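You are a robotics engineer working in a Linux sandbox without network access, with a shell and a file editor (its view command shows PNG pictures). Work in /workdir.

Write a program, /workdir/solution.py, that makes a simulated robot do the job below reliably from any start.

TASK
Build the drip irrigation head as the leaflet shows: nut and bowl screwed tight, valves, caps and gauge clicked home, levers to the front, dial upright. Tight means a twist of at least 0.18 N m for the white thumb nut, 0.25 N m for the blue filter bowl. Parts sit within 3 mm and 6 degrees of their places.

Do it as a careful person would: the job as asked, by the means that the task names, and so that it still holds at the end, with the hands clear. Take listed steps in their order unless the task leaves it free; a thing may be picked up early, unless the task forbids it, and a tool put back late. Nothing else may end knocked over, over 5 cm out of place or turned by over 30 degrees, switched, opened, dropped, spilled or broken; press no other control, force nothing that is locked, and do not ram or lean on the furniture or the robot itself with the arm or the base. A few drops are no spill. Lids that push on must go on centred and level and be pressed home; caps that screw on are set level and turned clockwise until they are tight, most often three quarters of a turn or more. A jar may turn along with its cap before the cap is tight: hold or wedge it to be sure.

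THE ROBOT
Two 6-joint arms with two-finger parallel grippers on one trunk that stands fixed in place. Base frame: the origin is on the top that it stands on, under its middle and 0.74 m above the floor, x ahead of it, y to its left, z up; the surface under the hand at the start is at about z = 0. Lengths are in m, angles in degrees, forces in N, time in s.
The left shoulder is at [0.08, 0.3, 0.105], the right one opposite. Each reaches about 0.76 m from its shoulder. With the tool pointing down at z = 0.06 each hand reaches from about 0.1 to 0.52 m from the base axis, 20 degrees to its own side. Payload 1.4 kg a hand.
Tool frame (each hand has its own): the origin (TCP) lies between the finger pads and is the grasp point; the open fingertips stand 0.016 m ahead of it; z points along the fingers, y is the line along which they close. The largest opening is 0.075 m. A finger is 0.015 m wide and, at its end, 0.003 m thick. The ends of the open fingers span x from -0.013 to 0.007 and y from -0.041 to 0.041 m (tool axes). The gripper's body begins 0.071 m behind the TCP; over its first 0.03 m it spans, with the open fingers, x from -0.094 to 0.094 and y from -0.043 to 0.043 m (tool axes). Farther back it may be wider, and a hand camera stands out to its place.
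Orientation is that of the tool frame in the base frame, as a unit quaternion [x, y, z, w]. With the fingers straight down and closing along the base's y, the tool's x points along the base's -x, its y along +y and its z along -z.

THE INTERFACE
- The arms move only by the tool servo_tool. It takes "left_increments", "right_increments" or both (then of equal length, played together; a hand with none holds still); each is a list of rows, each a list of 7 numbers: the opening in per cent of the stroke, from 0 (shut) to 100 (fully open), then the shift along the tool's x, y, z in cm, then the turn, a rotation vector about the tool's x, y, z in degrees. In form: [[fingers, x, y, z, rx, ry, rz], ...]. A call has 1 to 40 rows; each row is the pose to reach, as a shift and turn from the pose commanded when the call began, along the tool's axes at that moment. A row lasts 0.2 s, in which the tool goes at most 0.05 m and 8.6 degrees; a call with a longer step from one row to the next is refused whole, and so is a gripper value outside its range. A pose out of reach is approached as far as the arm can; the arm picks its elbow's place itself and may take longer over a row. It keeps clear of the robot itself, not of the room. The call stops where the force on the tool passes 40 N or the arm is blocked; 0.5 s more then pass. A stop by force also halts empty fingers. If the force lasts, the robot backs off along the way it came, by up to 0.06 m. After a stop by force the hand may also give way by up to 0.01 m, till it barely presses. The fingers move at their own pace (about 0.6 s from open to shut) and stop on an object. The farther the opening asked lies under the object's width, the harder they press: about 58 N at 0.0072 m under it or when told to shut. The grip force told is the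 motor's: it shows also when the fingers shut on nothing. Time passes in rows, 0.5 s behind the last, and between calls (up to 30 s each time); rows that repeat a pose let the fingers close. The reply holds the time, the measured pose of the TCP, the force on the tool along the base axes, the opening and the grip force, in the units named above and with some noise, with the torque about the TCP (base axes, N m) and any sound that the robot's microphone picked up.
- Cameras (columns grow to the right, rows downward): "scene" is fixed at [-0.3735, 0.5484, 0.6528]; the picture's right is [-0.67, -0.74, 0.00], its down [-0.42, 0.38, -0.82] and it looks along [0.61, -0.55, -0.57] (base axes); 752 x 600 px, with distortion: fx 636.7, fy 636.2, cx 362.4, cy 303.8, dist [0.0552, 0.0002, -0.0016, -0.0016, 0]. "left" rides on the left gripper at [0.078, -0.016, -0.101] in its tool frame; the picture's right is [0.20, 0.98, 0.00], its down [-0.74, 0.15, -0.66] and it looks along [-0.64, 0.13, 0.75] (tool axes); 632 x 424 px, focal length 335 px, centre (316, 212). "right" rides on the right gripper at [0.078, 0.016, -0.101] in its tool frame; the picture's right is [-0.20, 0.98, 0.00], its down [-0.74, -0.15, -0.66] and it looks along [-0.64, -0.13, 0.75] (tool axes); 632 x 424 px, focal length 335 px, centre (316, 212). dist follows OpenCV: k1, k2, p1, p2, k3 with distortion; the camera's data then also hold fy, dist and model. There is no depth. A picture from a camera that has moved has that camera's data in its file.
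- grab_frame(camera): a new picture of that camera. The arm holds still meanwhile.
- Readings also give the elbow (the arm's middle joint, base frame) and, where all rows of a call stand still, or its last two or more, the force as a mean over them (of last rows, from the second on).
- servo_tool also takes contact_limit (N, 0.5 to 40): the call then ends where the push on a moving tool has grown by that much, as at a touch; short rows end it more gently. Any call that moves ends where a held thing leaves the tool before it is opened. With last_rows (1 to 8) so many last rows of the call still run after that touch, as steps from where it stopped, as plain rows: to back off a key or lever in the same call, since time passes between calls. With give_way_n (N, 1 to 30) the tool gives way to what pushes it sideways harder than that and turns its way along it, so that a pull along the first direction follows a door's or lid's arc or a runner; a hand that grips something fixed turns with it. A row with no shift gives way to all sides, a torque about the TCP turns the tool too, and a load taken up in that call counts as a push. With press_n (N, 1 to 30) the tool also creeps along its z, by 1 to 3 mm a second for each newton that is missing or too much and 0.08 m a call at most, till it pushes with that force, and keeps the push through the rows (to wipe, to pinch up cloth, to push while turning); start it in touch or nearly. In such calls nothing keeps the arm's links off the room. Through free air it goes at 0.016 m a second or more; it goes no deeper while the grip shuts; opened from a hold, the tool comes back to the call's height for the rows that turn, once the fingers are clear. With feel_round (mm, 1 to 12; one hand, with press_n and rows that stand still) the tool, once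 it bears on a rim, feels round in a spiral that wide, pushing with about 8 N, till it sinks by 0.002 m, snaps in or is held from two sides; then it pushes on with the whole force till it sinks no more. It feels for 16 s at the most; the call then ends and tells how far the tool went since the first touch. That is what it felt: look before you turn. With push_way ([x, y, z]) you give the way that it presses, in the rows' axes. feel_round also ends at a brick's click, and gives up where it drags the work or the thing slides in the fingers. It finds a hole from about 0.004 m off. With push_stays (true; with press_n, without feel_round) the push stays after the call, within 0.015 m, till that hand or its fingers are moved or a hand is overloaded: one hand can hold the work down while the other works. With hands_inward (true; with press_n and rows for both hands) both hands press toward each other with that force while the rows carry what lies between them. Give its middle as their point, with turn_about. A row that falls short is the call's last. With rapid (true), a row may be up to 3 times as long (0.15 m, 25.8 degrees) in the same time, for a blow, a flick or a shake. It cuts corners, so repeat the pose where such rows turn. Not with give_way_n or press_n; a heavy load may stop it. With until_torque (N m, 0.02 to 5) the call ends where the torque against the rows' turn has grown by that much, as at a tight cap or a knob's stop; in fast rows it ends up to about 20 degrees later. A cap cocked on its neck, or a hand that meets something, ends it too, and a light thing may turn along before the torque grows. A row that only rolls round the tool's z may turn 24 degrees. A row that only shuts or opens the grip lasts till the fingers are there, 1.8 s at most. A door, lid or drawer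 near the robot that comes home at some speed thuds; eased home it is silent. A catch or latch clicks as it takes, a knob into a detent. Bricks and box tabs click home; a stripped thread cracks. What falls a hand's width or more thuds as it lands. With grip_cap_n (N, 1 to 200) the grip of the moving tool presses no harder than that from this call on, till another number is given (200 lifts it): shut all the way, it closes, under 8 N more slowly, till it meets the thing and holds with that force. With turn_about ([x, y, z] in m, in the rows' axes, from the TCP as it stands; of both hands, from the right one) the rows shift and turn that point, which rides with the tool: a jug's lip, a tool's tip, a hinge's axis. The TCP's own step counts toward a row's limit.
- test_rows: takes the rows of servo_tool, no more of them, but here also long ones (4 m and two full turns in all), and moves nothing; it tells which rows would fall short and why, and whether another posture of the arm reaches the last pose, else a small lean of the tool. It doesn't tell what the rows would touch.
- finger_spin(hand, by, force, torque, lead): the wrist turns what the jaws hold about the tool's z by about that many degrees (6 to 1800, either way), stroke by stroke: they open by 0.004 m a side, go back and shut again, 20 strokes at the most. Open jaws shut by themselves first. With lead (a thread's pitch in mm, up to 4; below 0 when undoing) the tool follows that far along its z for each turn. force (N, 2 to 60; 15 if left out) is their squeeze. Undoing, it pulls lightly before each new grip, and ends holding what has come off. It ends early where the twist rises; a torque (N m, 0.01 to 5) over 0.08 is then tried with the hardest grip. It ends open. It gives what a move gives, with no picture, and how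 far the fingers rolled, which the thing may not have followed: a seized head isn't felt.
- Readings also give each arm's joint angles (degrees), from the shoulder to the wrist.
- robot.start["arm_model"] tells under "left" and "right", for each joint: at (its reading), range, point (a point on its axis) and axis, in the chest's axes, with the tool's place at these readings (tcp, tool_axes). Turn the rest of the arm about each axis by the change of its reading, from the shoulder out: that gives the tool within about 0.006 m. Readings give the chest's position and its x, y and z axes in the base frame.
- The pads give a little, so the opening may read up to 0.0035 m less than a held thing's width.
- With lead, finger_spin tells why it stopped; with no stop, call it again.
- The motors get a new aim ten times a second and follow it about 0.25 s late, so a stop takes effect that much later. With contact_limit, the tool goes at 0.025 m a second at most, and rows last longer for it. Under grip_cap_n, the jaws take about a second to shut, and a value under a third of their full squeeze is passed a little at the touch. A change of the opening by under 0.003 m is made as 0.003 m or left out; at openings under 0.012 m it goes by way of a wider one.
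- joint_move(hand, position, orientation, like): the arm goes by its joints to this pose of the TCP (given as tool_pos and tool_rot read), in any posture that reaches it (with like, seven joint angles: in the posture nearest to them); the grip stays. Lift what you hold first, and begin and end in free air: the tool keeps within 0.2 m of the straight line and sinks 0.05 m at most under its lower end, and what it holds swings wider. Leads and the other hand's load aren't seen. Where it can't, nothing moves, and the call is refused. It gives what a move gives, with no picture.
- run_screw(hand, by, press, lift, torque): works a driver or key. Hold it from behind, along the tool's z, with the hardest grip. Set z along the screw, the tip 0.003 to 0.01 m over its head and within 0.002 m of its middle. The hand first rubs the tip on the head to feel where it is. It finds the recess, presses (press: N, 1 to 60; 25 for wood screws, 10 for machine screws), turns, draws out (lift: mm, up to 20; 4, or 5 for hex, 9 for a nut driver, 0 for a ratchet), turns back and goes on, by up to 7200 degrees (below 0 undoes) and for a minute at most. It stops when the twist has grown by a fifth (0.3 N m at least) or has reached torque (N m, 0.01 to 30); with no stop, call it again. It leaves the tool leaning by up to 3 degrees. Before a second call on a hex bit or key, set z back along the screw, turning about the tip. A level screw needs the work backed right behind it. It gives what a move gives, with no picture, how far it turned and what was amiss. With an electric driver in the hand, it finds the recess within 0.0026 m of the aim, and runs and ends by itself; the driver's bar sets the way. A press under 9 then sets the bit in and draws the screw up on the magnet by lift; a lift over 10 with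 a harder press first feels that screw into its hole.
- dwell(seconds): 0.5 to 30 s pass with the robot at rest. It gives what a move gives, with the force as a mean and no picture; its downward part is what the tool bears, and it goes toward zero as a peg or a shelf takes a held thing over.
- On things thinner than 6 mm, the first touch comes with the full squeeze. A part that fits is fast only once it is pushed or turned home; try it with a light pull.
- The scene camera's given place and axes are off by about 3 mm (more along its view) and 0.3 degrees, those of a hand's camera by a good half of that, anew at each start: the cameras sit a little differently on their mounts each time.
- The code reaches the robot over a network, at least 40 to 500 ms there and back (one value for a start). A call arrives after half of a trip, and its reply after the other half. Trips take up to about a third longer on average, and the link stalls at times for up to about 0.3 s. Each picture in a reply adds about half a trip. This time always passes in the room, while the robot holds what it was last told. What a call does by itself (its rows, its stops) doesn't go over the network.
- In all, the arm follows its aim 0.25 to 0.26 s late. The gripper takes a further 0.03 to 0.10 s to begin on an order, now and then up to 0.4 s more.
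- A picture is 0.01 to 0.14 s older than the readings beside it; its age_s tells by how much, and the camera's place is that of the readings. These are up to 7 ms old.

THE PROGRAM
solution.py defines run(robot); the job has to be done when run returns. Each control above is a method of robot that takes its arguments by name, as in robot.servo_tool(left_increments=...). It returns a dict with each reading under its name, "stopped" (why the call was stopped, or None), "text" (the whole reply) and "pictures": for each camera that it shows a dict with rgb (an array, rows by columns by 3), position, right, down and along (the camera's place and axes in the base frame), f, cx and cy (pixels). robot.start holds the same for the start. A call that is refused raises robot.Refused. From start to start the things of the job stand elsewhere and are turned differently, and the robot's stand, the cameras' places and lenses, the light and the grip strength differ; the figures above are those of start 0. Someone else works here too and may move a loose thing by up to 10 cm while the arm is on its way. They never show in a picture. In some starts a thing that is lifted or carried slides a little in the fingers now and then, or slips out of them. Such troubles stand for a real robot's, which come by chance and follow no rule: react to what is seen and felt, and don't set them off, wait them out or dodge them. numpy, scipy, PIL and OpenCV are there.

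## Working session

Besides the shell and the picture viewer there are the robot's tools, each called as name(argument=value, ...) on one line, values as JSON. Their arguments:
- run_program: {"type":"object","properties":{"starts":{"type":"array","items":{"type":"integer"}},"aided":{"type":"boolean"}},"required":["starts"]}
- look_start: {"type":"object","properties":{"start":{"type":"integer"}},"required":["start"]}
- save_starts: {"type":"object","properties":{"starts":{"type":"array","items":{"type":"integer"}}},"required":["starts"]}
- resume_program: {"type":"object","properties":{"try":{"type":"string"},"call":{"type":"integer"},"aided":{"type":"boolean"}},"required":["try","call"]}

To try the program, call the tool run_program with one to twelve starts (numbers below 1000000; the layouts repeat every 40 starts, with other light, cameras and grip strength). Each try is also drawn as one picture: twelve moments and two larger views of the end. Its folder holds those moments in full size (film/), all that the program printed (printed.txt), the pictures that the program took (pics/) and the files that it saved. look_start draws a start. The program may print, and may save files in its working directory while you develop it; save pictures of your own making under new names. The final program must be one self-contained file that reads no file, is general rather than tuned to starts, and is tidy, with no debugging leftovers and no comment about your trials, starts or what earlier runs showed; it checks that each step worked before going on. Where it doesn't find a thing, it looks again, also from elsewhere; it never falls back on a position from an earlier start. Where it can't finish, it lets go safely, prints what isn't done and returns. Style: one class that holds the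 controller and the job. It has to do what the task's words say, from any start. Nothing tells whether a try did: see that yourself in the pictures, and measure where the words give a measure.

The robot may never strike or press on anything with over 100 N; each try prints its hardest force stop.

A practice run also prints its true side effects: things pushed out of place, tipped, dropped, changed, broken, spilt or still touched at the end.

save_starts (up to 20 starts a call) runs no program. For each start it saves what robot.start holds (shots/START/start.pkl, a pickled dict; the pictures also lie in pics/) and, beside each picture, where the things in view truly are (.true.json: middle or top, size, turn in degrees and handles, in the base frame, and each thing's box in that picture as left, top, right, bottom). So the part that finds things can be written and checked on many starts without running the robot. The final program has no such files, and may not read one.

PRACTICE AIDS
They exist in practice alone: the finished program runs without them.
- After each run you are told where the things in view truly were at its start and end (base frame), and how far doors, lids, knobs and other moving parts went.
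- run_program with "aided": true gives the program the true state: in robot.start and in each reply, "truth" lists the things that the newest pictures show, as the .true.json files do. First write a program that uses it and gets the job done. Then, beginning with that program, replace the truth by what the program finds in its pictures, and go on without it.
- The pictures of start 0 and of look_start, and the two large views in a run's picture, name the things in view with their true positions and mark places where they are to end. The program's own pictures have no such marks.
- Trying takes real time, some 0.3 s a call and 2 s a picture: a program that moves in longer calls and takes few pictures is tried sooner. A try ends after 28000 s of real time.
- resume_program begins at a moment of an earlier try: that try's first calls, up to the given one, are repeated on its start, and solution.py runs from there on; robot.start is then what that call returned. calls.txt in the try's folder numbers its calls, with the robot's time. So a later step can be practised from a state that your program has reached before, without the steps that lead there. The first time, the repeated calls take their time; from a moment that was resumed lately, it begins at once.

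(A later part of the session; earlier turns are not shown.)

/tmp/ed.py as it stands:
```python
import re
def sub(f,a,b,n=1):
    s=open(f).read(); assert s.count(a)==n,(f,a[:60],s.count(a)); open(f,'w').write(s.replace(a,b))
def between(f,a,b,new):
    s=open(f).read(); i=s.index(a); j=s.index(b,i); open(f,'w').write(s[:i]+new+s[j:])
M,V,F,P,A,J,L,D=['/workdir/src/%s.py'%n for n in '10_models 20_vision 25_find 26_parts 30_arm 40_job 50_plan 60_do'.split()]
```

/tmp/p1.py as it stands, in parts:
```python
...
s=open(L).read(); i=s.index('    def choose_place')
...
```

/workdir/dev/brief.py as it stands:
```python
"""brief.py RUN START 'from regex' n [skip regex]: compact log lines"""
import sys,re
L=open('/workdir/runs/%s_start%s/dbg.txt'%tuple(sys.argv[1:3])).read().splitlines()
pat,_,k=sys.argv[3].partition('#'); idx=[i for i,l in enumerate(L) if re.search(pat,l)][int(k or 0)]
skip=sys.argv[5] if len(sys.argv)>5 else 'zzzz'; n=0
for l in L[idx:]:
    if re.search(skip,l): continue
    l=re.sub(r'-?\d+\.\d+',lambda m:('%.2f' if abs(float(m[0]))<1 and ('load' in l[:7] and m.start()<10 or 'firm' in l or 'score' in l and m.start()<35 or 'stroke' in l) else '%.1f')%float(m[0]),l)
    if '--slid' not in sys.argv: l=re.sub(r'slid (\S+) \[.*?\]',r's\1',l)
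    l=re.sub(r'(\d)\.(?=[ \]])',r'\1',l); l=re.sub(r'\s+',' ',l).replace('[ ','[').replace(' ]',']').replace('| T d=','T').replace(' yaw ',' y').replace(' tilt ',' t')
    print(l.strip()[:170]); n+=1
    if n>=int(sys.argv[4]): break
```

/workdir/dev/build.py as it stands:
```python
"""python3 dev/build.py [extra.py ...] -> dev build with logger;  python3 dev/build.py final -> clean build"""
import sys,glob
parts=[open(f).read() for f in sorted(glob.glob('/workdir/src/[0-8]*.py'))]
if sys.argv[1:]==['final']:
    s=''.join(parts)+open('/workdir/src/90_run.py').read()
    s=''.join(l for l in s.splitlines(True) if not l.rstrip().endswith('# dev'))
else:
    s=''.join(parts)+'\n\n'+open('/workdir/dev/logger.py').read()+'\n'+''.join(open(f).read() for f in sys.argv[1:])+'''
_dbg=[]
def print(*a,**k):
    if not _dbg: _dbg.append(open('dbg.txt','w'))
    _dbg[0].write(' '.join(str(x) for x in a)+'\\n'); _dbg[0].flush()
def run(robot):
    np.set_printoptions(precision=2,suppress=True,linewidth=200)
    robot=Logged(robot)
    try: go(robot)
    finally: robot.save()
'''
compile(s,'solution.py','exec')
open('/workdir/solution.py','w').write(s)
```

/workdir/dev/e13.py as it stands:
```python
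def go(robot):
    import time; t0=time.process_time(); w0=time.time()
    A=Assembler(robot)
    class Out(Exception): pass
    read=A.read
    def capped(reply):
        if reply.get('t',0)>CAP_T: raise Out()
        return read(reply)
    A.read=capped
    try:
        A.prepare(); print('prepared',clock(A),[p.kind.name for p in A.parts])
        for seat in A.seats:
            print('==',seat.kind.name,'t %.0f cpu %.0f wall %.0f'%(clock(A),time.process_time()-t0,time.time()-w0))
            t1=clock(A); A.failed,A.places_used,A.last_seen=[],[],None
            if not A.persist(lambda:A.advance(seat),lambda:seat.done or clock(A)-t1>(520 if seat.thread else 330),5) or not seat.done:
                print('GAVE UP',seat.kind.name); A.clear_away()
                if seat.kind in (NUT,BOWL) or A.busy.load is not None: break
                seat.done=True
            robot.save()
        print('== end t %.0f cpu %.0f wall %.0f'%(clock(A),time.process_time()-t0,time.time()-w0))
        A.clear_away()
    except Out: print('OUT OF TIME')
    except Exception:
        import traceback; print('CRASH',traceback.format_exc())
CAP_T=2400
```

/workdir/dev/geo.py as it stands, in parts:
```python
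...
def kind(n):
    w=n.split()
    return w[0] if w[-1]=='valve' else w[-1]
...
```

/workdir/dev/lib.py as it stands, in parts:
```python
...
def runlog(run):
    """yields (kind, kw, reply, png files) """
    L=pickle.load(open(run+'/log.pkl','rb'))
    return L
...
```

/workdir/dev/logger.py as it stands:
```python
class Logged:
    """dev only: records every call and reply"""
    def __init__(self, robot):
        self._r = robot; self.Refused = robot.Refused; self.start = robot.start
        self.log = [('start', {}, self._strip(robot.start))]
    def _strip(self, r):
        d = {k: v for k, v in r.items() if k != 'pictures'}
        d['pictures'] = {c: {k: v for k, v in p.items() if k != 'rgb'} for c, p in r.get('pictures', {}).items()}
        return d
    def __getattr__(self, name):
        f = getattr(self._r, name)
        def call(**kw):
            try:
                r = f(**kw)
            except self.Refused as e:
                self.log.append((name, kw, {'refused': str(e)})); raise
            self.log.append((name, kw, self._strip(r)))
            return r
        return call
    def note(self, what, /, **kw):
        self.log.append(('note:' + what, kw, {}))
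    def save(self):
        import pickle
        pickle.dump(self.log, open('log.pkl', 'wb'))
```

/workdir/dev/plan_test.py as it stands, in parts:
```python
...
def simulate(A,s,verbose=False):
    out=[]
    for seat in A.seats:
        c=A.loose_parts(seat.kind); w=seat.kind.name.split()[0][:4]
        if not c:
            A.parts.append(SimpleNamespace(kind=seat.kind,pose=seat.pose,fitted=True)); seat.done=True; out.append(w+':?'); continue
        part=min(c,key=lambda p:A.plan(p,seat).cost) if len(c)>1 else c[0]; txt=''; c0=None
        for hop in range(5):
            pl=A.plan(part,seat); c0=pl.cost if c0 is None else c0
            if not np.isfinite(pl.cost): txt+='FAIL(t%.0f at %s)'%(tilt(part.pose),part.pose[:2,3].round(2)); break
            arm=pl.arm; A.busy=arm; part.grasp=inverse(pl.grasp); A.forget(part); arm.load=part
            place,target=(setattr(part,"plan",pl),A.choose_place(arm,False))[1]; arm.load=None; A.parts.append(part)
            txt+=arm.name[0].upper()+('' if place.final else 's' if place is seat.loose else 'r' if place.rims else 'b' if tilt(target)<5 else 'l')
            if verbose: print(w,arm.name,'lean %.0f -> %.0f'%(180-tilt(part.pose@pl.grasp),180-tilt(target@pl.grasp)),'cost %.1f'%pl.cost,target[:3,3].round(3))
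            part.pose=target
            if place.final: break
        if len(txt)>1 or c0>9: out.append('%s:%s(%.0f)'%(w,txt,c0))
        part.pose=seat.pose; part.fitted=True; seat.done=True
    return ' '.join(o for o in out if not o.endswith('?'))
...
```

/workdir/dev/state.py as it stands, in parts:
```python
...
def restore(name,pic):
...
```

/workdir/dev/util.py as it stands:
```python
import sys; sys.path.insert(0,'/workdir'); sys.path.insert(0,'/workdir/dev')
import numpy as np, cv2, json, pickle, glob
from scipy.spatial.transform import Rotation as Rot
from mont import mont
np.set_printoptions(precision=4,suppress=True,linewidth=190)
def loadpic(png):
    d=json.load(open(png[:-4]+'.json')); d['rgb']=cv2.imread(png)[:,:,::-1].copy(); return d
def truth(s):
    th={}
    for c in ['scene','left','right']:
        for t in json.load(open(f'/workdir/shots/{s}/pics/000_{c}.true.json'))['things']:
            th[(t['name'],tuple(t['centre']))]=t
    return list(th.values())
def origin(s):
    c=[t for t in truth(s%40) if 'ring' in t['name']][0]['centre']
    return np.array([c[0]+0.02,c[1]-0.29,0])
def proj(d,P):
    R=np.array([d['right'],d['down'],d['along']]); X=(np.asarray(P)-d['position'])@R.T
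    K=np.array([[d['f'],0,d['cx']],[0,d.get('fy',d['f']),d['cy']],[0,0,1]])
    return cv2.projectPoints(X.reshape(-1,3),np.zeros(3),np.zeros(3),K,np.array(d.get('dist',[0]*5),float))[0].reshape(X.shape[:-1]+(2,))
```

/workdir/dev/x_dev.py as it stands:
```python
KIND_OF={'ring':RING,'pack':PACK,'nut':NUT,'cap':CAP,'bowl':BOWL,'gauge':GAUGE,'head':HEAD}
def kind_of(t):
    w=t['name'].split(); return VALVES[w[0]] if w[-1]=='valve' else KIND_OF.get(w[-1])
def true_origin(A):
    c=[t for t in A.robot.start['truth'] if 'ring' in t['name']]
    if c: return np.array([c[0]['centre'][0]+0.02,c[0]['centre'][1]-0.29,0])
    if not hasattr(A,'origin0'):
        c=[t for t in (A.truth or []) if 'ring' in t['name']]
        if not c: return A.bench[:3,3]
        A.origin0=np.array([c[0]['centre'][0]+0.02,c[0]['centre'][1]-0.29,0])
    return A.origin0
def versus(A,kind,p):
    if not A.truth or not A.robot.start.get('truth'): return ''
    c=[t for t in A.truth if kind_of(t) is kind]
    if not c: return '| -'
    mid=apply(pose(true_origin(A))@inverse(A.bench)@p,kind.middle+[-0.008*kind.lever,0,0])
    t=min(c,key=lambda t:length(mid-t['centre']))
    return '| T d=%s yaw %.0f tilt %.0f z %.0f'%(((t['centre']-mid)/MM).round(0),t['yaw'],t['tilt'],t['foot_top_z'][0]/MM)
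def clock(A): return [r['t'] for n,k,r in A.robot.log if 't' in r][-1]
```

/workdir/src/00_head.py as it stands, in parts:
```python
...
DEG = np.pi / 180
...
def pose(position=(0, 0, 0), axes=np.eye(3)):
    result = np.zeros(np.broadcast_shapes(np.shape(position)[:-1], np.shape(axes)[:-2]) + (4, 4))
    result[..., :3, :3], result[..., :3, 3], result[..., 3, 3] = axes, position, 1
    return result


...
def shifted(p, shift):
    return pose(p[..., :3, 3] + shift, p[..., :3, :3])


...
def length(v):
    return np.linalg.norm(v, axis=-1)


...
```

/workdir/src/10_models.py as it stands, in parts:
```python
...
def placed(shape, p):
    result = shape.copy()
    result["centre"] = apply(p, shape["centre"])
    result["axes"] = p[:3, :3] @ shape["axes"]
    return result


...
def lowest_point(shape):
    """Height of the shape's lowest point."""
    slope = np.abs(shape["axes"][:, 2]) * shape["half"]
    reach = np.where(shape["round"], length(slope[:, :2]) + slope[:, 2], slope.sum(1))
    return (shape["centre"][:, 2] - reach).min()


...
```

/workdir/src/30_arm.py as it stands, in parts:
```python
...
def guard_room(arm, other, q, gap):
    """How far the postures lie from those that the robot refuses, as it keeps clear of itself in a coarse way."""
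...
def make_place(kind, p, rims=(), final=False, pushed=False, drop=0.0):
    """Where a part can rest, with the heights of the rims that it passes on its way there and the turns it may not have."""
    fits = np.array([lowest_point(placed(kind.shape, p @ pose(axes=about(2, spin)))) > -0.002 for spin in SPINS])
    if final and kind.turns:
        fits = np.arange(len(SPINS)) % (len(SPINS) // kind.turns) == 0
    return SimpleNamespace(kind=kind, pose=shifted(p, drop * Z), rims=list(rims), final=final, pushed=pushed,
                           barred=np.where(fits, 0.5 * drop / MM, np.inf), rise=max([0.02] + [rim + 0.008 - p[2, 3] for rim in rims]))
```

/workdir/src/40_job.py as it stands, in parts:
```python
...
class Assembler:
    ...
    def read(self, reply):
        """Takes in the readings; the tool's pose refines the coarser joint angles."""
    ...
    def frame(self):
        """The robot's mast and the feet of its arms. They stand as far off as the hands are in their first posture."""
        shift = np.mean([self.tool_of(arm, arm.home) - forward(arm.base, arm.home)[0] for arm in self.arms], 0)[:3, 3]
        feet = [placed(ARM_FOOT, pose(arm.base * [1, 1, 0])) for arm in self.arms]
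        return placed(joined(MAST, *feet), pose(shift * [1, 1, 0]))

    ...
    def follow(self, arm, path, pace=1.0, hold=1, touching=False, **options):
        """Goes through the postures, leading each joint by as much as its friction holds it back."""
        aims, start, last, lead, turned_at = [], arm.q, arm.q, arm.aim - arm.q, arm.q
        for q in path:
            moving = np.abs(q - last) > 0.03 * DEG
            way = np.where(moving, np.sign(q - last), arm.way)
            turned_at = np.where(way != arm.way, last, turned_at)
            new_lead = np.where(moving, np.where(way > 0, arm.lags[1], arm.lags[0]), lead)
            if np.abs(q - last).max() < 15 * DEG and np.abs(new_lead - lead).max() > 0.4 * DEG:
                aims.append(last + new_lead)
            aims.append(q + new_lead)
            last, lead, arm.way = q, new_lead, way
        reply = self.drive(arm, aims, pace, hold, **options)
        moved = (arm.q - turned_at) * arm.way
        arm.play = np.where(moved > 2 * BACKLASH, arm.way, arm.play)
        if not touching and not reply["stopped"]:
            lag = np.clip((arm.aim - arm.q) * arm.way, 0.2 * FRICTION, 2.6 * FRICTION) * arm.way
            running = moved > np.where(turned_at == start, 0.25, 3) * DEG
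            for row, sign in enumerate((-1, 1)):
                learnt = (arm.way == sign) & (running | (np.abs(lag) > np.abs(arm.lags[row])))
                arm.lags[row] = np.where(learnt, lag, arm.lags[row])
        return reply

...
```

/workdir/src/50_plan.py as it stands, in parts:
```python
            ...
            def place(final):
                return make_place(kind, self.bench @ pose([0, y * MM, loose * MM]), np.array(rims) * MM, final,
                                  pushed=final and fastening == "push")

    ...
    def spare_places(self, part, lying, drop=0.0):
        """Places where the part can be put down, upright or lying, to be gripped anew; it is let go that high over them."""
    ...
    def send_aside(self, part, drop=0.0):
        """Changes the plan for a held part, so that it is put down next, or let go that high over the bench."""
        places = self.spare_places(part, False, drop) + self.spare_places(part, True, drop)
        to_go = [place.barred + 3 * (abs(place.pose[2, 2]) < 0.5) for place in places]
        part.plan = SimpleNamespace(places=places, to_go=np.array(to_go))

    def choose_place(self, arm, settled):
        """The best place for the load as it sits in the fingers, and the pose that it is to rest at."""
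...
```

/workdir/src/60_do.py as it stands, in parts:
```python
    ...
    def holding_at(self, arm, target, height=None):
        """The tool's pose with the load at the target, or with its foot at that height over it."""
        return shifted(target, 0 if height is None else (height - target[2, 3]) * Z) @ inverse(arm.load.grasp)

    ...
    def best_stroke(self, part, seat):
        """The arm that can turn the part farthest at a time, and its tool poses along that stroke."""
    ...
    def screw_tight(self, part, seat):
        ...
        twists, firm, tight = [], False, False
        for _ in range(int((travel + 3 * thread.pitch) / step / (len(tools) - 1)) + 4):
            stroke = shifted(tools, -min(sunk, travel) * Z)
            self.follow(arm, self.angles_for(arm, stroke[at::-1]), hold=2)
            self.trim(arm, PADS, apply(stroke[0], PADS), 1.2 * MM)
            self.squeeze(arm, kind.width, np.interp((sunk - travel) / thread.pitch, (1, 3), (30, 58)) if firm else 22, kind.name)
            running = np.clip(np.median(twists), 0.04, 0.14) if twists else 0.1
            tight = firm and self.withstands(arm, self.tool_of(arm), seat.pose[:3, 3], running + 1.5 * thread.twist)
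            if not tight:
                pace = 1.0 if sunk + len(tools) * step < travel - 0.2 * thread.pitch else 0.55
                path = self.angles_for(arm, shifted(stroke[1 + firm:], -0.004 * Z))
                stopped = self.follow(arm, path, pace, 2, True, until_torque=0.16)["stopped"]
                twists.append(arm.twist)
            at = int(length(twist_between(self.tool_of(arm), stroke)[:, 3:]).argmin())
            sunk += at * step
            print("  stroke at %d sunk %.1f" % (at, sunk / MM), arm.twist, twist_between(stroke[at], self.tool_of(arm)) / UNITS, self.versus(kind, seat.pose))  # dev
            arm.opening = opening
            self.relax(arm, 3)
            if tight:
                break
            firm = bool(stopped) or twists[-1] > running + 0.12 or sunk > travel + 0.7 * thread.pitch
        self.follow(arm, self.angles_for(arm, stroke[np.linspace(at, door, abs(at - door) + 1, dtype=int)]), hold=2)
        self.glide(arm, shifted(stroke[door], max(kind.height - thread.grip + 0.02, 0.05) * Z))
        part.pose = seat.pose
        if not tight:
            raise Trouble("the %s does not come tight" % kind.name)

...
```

```bash
cd /workdir; grep -n "stroke\|firm\|== \|inspect nut\|inspect bowl" runs/030_start107/dbg.txt | sed -n '7,52p' | cut -c1-170
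```

```text
94:  stroke left 17 8 lean 0
95:  stroke at 16 sunk 0.8 0.12 [-1.19 -0.55  0.16 -0.29 -0.29  0.55] | T d=[ 0. -0.  6.] yaw 66 tilt 0 z 135
96:  stroke at 16 sunk 1.6 0.07 [-0.41  0.01 -2.29 -0.11 -0.4   0.24] | T d=[ 0. -0.  5.] yaw -173 tilt 0 z 134
97:  stroke at 16 sunk 2.4 0.1 [-1.56 -0.46 -1.88 -0.53 -0.59  0.5 ] | T d=[ 0. -0.  5.] yaw -52 tilt 0 z 133
98:  stroke at 16 sunk 3.2 0.08 [-0.27 -0.07 -1.09 -0.15 -0.36  0.67] | T d=[ 0. -0.  5.] yaw 70 tilt 0 z 132
99:  stroke at 16 sunk 4.0 0.04 [-0.88 -0.27 -2.01 -0.02 -0.19  0.17] | T d=[ 0. -0.  4.] yaw -169 tilt 0 z 131
100:  stroke at 16 sunk 4.8 0.08 [-0.98 -0.29 -1.03 -0.22 -0.52  0.66] | T d=[ 0. -0.  3.] yaw -47 tilt 0 z 130
101:  stroke at 16 sunk 5.6 0.05 [-0.76 -0.13 -1.32 -0.31 -0.24  0.6 ] | T d=[ 0. -0.  2.] yaw 73 tilt 0 z 130
102:  stroke at 16 sunk 6.4 0.07 [-0.2   0.27 -1.54 -0.22 -0.44  0.74] | T d=[ 0. -0.  1.] yaw -167 tilt 0 z 129
104:  stroke at 12 sunk 7.0 -0.08 [-0.3  -0.04 -1.71 -0.54 -0.12 -4.64] | T d=[ 0. -0.  1.] yaw 9 tilt 0 z 128
105:  firm 3 0.08 [-0.26 -0.03 -0.43  0.    0.01 -0.65]
106:  firm 6 0.1 [-0.44 -0.13 -0.28 -0.08 -0.17 -3.57]
107:  firm 9 0.09 [-0.27 -0.14 -0.44 -0.05 -0.14 -6.68]
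108:  firm 12 0.11 [-0.34 -0.28 -0.3  -0.01 -0.15 -9.89]
109:  firm 15 0.07 [  0.02  -0.07  -0.37  -0.01  -0.03 -13.14]
110:  firm 18 0.08 [ -0.06  -0.08  -0.4   -0.03  -0.08 -15.98]
111:  firm 21 0.09 [  0.2    0.01  -0.52  -0.03  -0.09 -18.95]
112:  firm 24 0.1 [  0.08  -0.14  -0.37  -0.01  -0.13 -21.69]
114:  stroke at 10 sunk 7.5 0.0 [ 16.05 -17.78  -2.45  -4.25  -3.84   5.04] | T d=[ 0. -0. -1.] yaw -76 tilt 0 z 128
115:  firm 3 0.53 [ 0.11  0.33 -0.48  0.03  0.14 -0.25]
116:  stroke at 0 sunk 7.5 0.53 [-0.37  0.73 -0.76  0.29  0.23 -0.9 ] | T d=[ 0. -0. -1.] yaw -76 tilt 0 z 128
117:  inspect nut score 0.74 n 100 [-0.11  0.16  0.38  0.46  0.83 -0.  ] | T d=[ 0. -0. -1.] yaw -76 tilt 0 z 128
118:== bowl t 656 cpu 19 wall 876
141:  stroke left 17 8 lean 0
142:  stroke at 16 sunk 2.0 0.1 [-2.03 -0.78 -2.88 -0.29 -0.06  0.65] | T d=[ 0. -0.  7.] yaw -112 tilt 0 z 63
143:  stroke at 16 sunk 4.0 0.1 [-1.51 -0.38 -2.28 -0.44  0.15  0.54] | T d=[ 0. -0.  6.] yaw 8 tilt 0 z 61
144:  stroke at 16 sunk 6.0 0.12 [-1.52 -0.9  -2.66 -0.17  0.13  0.51] | T d=[ 0. -0.  4.] yaw 129 tilt 0 z 59
145:  stroke at 16 sunk 8.0 0.09 [-1.37 -0.12 -2.86 -0.23  0.38  0.82] | T d=[ 0. -0.  2.] yaw -111 tilt 0 z 57
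147:  stroke at 8 sunk 9.0 -0.03 [-0.01 -0.14 -1.12 -0.48 -0.25 -4.73] | T d=[ 0. -0. -1.] yaw 124 tilt 0 z 56
148:  firm 3 0.42 [ 0.21 -0.02 -0.26 -0.02 -0.02 -0.42]
149:  firm 6 0.76 [ 0.61  0.23 -0.27 -0.07  0.07 -2.17]
150:  stroke at 0 sunk 9.0 0.76 [-0.17  0.29 -0.81 -0.18  0.7  -0.95] | T d=[ 0. -0.  1.] yaw 122 tilt 0 z 56
151:  inspect bowl score 0.60 n 262 [ 0.    0.25 -0.37 -0.02  0.09 -0.  ] | T d=[ 0. -0. -1.] yaw 122 tilt 0 z 56
152:== gauge t 892 cpu 25 wall 1222
163:== cap t 938 cpu 26 wall 1277
175:== red valve t 973 cpu 27 wall 1321
186:== blue valve t 1025 cpu 29 wall 1403
197:== yellow valve t 1068 cpu 30 wall 1478
208:== green valve t 1108 cpu 31 wall 1549
230:== head t 1196 cpu 35 wall 1673
241:== head t 1238 cpu 37 wall 1758
253:== head t 1288 cpu 39 wall 1843
265:== head t 1336 cpu 40 wall 1950
276:== end t 1385 cpu 41 wall 2040
```

```bash
cd /workdir; sed -n '103p;113p' runs/030_start107/dbg.txt | cut -c1-400; cd dev; python3 - <<'EOF'
from lib import *
import re
for run in sorted(glob.glob('/workdir/runs/030_*')+glob.glob('/workdir/runs/027_*')):
    if not os.path.exists(run+'/dbg.txt'): continue
    T=open(run+'/dbg.txt').read().split('\n'); out=[]
    for l in T:
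        m=re.match(r'  stroke at (\d+) sunk ([\d.]+) (\S+) \[(.*?)\].*yaw (\S+).* z (\d+)',l)
        if m:
            tw=np.array(m[4].split(),float)
            if int(m[1])<13 or length(tw[:2])>3.5: out.append('at%s s%s tw%s d%.0f y%s'%(m[1],m[2],m[3],length(tw[:2]),m[5]))
        if 'inspect nut' in l or 'inspect bowl' in l: out.append('|')
    print(os.path.basename(run),' '.join(out)[:330])
EOF
```

```text
    ! 592.0 stopped in row 16 (left hand): the torque grew by the amount asked; the commanded pose is now the measured one None [0.7 0.9 1.3]
    ! 630.3 stopped in row 40 (left hand): the held thing left the tool; the commanded pose is now the measured one None [0.3 0.9 0.3]
027_start0 
027_start1 
027_start12 
027_start14 
027_start21 
027_start27 
027_start3 
027_start30 
027_start35 
027_start6 
027_start8 
027_start9 
030_start100 at6 s7.2 tw-0.05 d0 y-124 at1 s7.3 tw0.43 d1 y-131 | at9 s9.1 tw-0.1 d0 y-94 at0 s9.1 tw0.73 d1 y-94 |
030_start102 at0 s7.2 tw-0.23 d1 y40 at1 s7.3 tw0.44 d2 y31 | at8 s9.0 tw-0.03 d1 y168 at0 s9.0 tw0.81 d1 y166 |
030_start103 at10 s7.2 tw-0.09 d2 y-88 at0 s7.2 tw0.46 d1 y-89 | at12 s9.0 tw-0.04 d2 y-111 at0 s9.0 tw0.85 d0 y-112 |
030_start107 at12 s7.0 tw-0.08 d0 y9 at10 s7.5 tw0.0 d24 y-76 at0 s7.5 tw0.53 d1 y-76 | at8 s9.0 tw-0.03 d0 y124 at0 s9.0 tw0.76 d0 y122 |
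030_start108 at2 s3.1 tw-0.05 d1 y79 at8 s4.1 tw-0.32 d2 y-84 at0 s4.1 tw0.44 d0 y-88 | at12 s9.0 tw-0.23 d2 y107 at0 s9.0 tw0.68 d0 y106 |
030_start118 at9 s7.2 tw-0.05 d1 y118 at0 s7.2 tw0.42 d0 y113 | at12 s9.0 tw-0.09 d0 y114 at0 s9.0 tw0.99 d1 y113 |
030_start84 at1 s7.2 tw-0.28 d1 y-167 at0 s7.2 tw0.48 d1 y-171 | at12 s9.0 tw-0.04 d0 y71 at0 s9.0 tw0.92 d1 y71 |
030_start90 at4 s7.2 tw-0.06 d1 y-62 at1 s7.2 tw0.59 d1 y-75 | at0 s9.1 tw0.75 d1 y55 |
030_start93 at12 s0.6 tw-0.08 d0 y86 at2 s7.2 tw-0.12 d1 y-81 at1 s7.2 tw0.51 d1 y-92 | at4 s9.0 tw-0.03 d0 y-78 at0 s9.0 tw0.72 d0 y-80 |
030_start95 at1 s7.3 tw-0.15 d1 y108 at0 s7.3 tw0.45 d1 y103 | at8 s9.0 tw-0.02 d1 y-119 at0 s9.0 tw0.88 d0 y-121 |
030_start97 at9 s6.9 tw-0.1 d1 y118 at0 s7.7 tw0.76 d0 y-8 | at8 s9.0 tw0.02 d1 y139 at0 s9.0 tw0.48 d2 y138 |
030_start99 at1 s7.3 tw0.44 d1 y-68 | at8 s9.0 tw-0.19 d2 y-116 at0 s9.0 tw0.67 d1 y-117 |
```

```bash
cd /workdir; grep -n "stroke\|firm\|== [nb]\|inspect nut\|Trouble" runs/030_start108/dbg.txt | sed -n '1,20p' | cut -c1-150; cd dev; python3 - <<'EOF'
from lib import *
for name,t0,t1 in (('030_start107',575,632),('030_start97',0,900)):
    L=runlog('/workdir/runs/'+name); out=[]
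    for n,kw,r in L:
        if n=='servo_tool' and 'until_torque' in kw and t0<r['t']<t1:
            rows=np.array(list(kw.values())[0]); out.append('%s %s n%d first %s second %s last %s tq %s | %s'%(name[-3:],r['t'],len(rows),rows[0,4:].round(1),rows[1,4:].round(1),rows[-1,4:].round(0),r['left_wrist_torque'] if 'left_increments' in kw else r['right_wrist_torque'],str(r['stopped'])[:60]))
    print('\n'.join(out[-3:] if '107' in name else out[7:15]))
EOF
```

```text
83:== nut t 368 cpu 24 wall 348
94:  stroke left 16 7 lean 0
95:  stroke at 15 sunk 0.7 0.09 [ 0.44  0.25 -0.91 -0.63 -0.65  0.78] | T d=[ 0. -0.  6.] yaw 66 tilt 0 z 135
96:  stroke at 15 sunk 1.5 0.09 [-0.37  0.25 -0.44 -0.61 -0.64  0.83] | T d=[ 0. -0.  5.] yaw -158 tilt 0 z 134
97:  stroke at 15 sunk 2.2 0.08 [-0.15  0.28 -0.95 -0.36 -0.57  0.73] | T d=[ 0. -0.  5.] yaw -23 tilt 0 z 133
98:  stroke at 15 sunk 3.0 0.07 [-0.4   0.17  0.61 -0.65 -0.68  1.39] | T d=[ 0. -0.  5.] yaw 115 tilt 0 z 132
100:  stroke at 2 sunk 3.1 -0.05 [ 0.38  0.65  1.43 -0.1  -0.09 -5.3 ] | T d=[ 0. -0.  5.] yaw 79 tilt 0 z 132
101:Trouble: the fingers did not close on the nut (gap 39 mm).
102:  stroke left 16 7 lean 0
103:  stroke at 15 sunk 0.7 0.07 [ 1.69  1.05 -3.82  0.39 -0.28  2.75] | T d=[ 0. -0.  4.] yaw -145 tilt 0 z 131
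104:  stroke at 15 sunk 1.5 0.06 [ 0.48  1.22 -2.43  0.07 -0.2   2.72] | T d=[ 0. -0.  3.] yaw -10 tilt 0 z 131
105:  stroke at 15 sunk 2.2 0.06 [ 1.81  1.15 -4.6   0.4  -0.5   2.58] | T d=[ 0. -0.  2.] yaw 124 tilt 0 z 130
106:  stroke at 15 sunk 3.0 0.06 [ 1.29  1.26 -3.46  0.45 -0.45  3.06] | T d=[ 0. -0.  2.] yaw -100 tilt 0 z 129
107:  stroke at 15 sunk 3.7 0.06 [ 2.46  1.31 -2.8   0.46 -0.43  2.79] | T d=[ 0. -0.  1.] yaw 35 tilt 0 z 128
109:  stroke at 8 sunk 4.1 -0.32 [ 1.67  1.83 -3.28  0.1  -0.36  3.44] | T d=[ 0. -0. -1.] yaw -84 tilt 0 z 128
110:  firm 3 0.14 [-0.23  0.1  -0.93  0.03  0.14 -0.07]
111:  firm 6 0.38 [ 0.   -0.06 -0.39 -0.08 -0.07 -1.68]
112:  firm 9 0.44 [ 0.31 -0.42 -0.43  0.13  0.04 -4.5 ]
113:  stroke at 0 sunk 4.1 0.44 [ 0.19 -0.12 -2.41  0.76  0.14 -1.38] | T d=[ 0. -0. -1.] yaw -88 tilt 0 z 128
114:  inspect nut score 0.81 n 95 [ 0.28  0.22 -0.71 -0.01 -0.22  0.  ] | T d=[ 0. -0. -1.] yaw -88 tilt 0 z 128
107 585.0 n40 first [-0.2 -0.1  4. ] second [-0.4 -0.1  8. ] last [ -1.   2. 137.] tq [-0.28, -0.01, 0.07] | None
107 592.0 n32 first [-0.2 -0.8  0. ] second [-0.2 -0.8  3.8] last [  0.   0. 104.] tq [-0.03, 0.48, -0.08] | stopped in row 16 (left hand): the torque grew by the amount
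107 630.3 n40 first [ 0.1 -0.  -1.5] second [ 0.1 -0.   2.1] last [  1.   0. 129.] tq [-0.02, -0.02, 0.0] | stopped in row 40 (left hand): the held thing left the tool;Traceback (most recent call last):
  File "<stdin>", line 6, in <module>
IndexError: index 1 is out of bounds for axis 0 with size 1
```

```bash
cd /workdir; sed -n '99p' runs/030_start108/dbg.txt | cut -c1-100;  cd dev; python3 - <<'EOF'
from lib import *
for run in sorted(glob.glob('/workdir/runs/030_*')):
    L=runlog(run); out=[]; name=run[-3:]
    for i,(n,kw,r) in enumerate(L):
        if n=='servo_tool' and 'until_torque' in kw:
            rows=np.array(list(kw.values())[0]); side=list(kw)[0].split('_')[0]
            odd=rows[0,6]<1.5*np.hypot(*rows[0,4:6])
            if (r['stopped'] and abs(np.hypot(*r[side+'_wrist_torque'][:2]))>0.35) or (odd and len(rows)>3 and rows[0,6]<0.3): out.append('%s n%d %s %s'%(r['t'],len(rows),rows[0,4:].round(1),'STOP' if r['stopped'] else '-'))
        if n=='servo_tool' and 'grip_cap_n' in kw:
            side=list(kw)[0].split('_')[0]; nx=[x for x in L[i+1:i+4] if x[0]=='servo_tool']
            if nx and list(nx[0][1].values())[0][0][0]==0 and r[side+'_finger_gap']-nx[0][2][side+'_finger_gap']>0.0007 or 0.037<r[side+'_finger_gap']<0.04: out.append('[late %s cap %s gap %s grip %s]'%(r['t'],kw['grip_cap_n'],r[side+'_finger_gap'],r[side+'_grip_force']))
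    print(name,' ; '.join(out)[:420])
EOF
```

```text
    ! 514.6 stopped in row 9 (left hand): the torque grew by the amount asked; the commanded pose is
100 [late 129.5 cap 20 gap 0.0399 grip 16.2] ; [late 249.5 cap 20 gap 0.0399 grip 15.8] ; 405.7 n33 [ 1.1 -0.1  1.6] STOP ; 441.6 n31 [-0.1  0.9 -2.8] -
102 [late 305.9 cap 20 gap 0.0398 grip 16.0]
103 [late 171.5 cap 20 gap 0.0396 grip 16.4] ; [late 214.5 cap 20 gap 0.0398 grip 15.9] ; 749.7 n26 [-0.   0.   3.8] STOP
107 [late 304.6 cap 20 gap 0.0398 grip 16.1] ; 592.0 n32 [-0.2 -0.8  0. ] STOP ; 630.3 n40 [ 0.1 -0.  -1.5] STOP
108 514.6 n36 [-0.9 -0.3  0.2] STOP ; [late 524.2 cap 30.0 gap 0.0393 grip 26.2]
118 [late 118.0 cap 20 gap 0.0399 grip 17.5] ; 546.5 n40 [-0.2  0.2  4. ] STOP ; 795.0 n25 [ 0.  -0.   3.8] STOP
t84 [late 1097.7 cap 200 gap 0.0218 grip 55.9]
t90 
t93 [late 256.4 cap 20 gap 0.0399 grip 16.9] ; 344.2 n30 [1.9 0.6 1. ] STOP ; 377.8 n28 [ 1.6 -0.7 -3.5] -
t95 [late 191.7 cap 20 gap 0.0398 grip 16.3] ; [late 1171.6 cap 200 gap 0.022 grip 57.3]
t97 [late 247.9 cap 20 gap 0.0398 grip 16.7] ; 604.7 n32 [-0.3 -1.1  0. ] STOP ; 640.3 n40 [ 0.1  0.2 -1.4] -
t99 
```

```bash
cd /workdir; cat > /tmp/e3.py <<'EOF'
exec(open('/tmp/ed.py').read())
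sub(J,'''        """Goes through the postures, leading each joint by as much as its friction holds it back."""''','''        """Goes through the postures, leading each joint by as much as its friction holds it back.

        A lead changes in a row of its own, except where the robot takes the way of a turn from the rows.
        """''')
sub(J,'''            if np.abs(q - last).max() < 15 * DEG and np.abs(new_lead - lead).max() > 0.4 * DEG:''','''            if np.abs(q - last).max() < 15 * DEG and np.abs(new_lead - lead).max() > 0.4 * DEG and not options:''')
sub(D,'stroke[1 + firm:]','stroke[1 + 2 * firm:]')
sub(D,'''            sunk += at * step
''','''            sunk += at * step
            part.pose = shifted(seat.loose.pose, -min(sunk, travel) * Z)
''')
sub(D,'''        part.pose = seat.pose
        if not tight:''','''        if not tight:''')
EOF
python3 /tmp/e3.py; grep -n "def screw_tight" -A48 src/60_do.py | tail -14; cd dev; export OMP_NUM_THREADS=1; cat > /tmp/t1.py <<'EOF'
import sys; sys.path.insert(0,'/workdir/dev')
from state import *
A,arm,v=restore('030_start118',406); print(arm.load.kind.name, arm.name)
seat=[s for s in A.seats if not s.done][0]
arm.load.plan=SimpleNamespace(places=[seat.final],to_go=seat.final.barred[None])
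pl,t=A.choose_place(arm,True); print(pl.final,t[:3,3],t[:3,2],A.holding_at(arm,t)[:3,2])
EOF
python3 /tmp/t1.py; cd ..; python3 dev/brief.py 030 118 '== gauge' 14 | cut -c1-150
```

```text
295-        self.follow(arm, self.angles_for(arm, stroke[np.linspace(at, door, abs(at - door) + 1, dtype=int)]), hold=2)
296-        self.glide(arm, shifted(stroke[door], max(kind.height - thread.grip + 0.02, 0.05) * Z))
297-        if not tight:
298-            raise Trouble("the %s does not come tight" % kind.name)
299-
300-    # ------------------------------------------------------------ the job
301-
302-    def tick_off(self, part, seat):
303-        part.pose, part.fitted, seat.done = turned_like(seat.pose, part.pose), True, True
304-
305-    def inspect_ring(self, arm, part, seat):
306-        """Looks how the ring lies round the neck, and ticks its seat off if it is down on the shoulder."""
307-        tool = self.tool_of(arm)
308-        self.glide(arm, shifted(tool, (0.17 - tool[2, 3]) * Z), touching=True)
gauge left
True [ 0.2704 -0.0201  0.046 ] [0. 0. 1.] [-0.2463 -0.0667 -0.9669]
== gauge t 824 cpu 27 wall 1097
seen gauge q 4.3 turn_known True T[-0 0 2] y176 t68 z -15
plan left 10.1 lean 51 change [0.5 2.4 -3 -0.4 1.7 -1.5]
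at grasp [-0.1 0.9 -1.6 -0.2 -0.0 -0.1] -0.6
load 0.84 2.5 [-0.4 -0.5 -0.7 0.8 -1.8 0.2] s0.8 T[-1 -0 1] y-90 t5 z 70
Trouble: the gauge cannot be put anywhere as it is held.
Trouble: the gauge cannot be put anywhere as it is held.
Trouble: the gauge cannot be put anywhere as it is held.
Trouble: the gauge cannot be put anywhere as it is held.
Trouble: the gauge cannot be put anywhere as it is held.
GAVE UP gauge
Trouble: the gauge cannot be put anywhere as it is held.
Trouble: the gauge cannot be put anywhere as it is held.
Trouble: the gauge cannot be put anywhere as it is held.
```

```bash
cd /workdir; cat > /tmp/e3.py <<'EOF'
exec(open('/tmp/ed.py').read())
between(L,'''    def send_aside(self''','''    def choose_place''','''    def send_aside(self, part, drop=0.0):
        """Changes the plan for a held part: it is put down next, or let go that high, if need be where it lay."""
        places = self.spare_places(part, False, drop) + self.spare_places(part, True, drop)
        to_go = [place.barred + 3 * (abs(place.pose[2, 2]) < 0.9) for place in places]
        if lowest_point(placed(part.kind.shape, part.pose)) < 0.003:
            places.append(make_place(part.kind, part.pose, drop=drop))
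            to_go.append(places[-1].barred + 12)
        part.plan = SimpleNamespace(places=places, to_go=np.array(to_go))

''')
EOF
python3 /tmp/e3.py; python3 dev/names.py | grep undefined; cd dev; export OMP_NUM_THREADS=1; python3 - <<'EOF'
import re
s=open('plan_test.py').read()
s=s.replace("""        if len(txt)>1 or c0>9""","""        if seat.thread:
            try: a,tl=A.best_stroke(part,seat); txt+='*%s%d'%(a.name[0],len(tl))
            except Trouble: txt+='NOSTROKE'
        if len(txt)>1 or c0>9""")
open('plan_test.py','w').write(s)
EOF
timeout 575 python3 plan_test.py 0 1 3 5 6 7 8 9 10 11 12 13 14 16 17 18 19 20 21 24 25 26 27 29 30 31 32 33 34 35 37 39 | cut -c1-170
```

```text
0 16 nut:L*l17(1) bowl:LlL*l17(8) 7s
1 16 nut:L*l17(1) bowl:L*l17(4) head:RbR(9) 6s
3 16 nut:L*l17(2) bowl:L*l17(4) 4s
5 16 nut:L*l17(1) bowl:L*l17(3) head:RbR(10) head:RlRbR(14) 15s
6 16 nut:L*r14(2) bowl:L*r16(4) head:RbR(9) head:RbR(9) 14s
7 16 nut:R*r16(2) bowl:R*r16(2) head:RbR(9) head:RlRbR(14) 13s
8 16 nut:L*l17(2) bowl:L*l17(1) head:RbR(9) 7s
9 16 nut:L*r14(2) bowl:L*r16(3) head:RbR(9) 6s
10 16 nut:L*r14(3) bowl:L*r16(4) gaug:RlRrR(22) head:RbR(12) 10s
11 15 nut:L*l17(2) bowl:L*l17(1) head:RbR(9) head:RlRbR(14) 20s
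12 16 bowl:L*l17(1) head:RlRbR(14) 18s
13 16 nut:L*l12(1) bowl:L*l18(1) 6s
14 16 nut:L*r16(3) bowl:R*r16(3) head:RbR(9) 6s
16 16 nut:L*l17(2) bowl:L*l17(1) head:LbL(10) head:RbL(11) head:RbL(11) 13s
17 16 nut:L*l17(1) bowl:LlL*l17(8) gaug:RlLrL(19) head:RlRbR(14) 19s
18 16 nut:L*l17(2) bowl:L*l17(4) gaug:LrL(7) head:LbL(10) head:LlLbL(15) 15s
19 15 bowl:L*l17(1) yell:RlLrL(19) head:LbL(10) 9s
20 16 nut:L*l17(2) bowl:L*l17(7) head:LlLbL(14) head:LlLbL(14) 29s
21 16 bowl:L*l17(2) head:RbR(9) head:RbR(14) 12s
24 16 nut:L*l17(2) bowl:L*l17(4) gaug:LrL(12) head:RlRbR(15) 13s
25 16 nut:L*l17(2) bowl:L*l17(5) head:RbR(9) 10s
26 16 nut:R*r16(2) bowl:RlR*r16(9) 6s
27 16 nut:L*l17(1) bowl:LlL*l17(8) gree:RlRrR(18) 8s
29 16 nut:L*l17(1) bowl:LlL*l17(8) head:RbR(9) head:RbR(9) head:RlRbR(14) 17s
30 16 nut:L*l12(2) bowl:L*l18(7) 5s
31 16 nut:L*l17(2) bowl:L*l17(4) 5s
32 16 bowl:R*r16(2) head:RlRbR(14) 15s
33 16 nut:L*l13(1) bowl:LbL*l17(8) gaug:R(10) head:RbR(9) 7s
34 16 nut:L*r14(2) bowl:LlL*r16(9) head:RbR(9) head:RbR(9) 9s
35 16 bowl:R*l17(10) head:RbR(9) 7s
37 16 nut:L*l17(2) bowl:L*l17(4) head:RbR(9) 6s
39 16 nut:L*l17(1) bowl:LlL*l17(8) head:RbR(9) 10s
```

```bash
cd /workdir; python3 dev/build.py dev/x_dev.py dev/e13.py; python3 dev/names.py | grep undefined
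```

```text
(no output)
```

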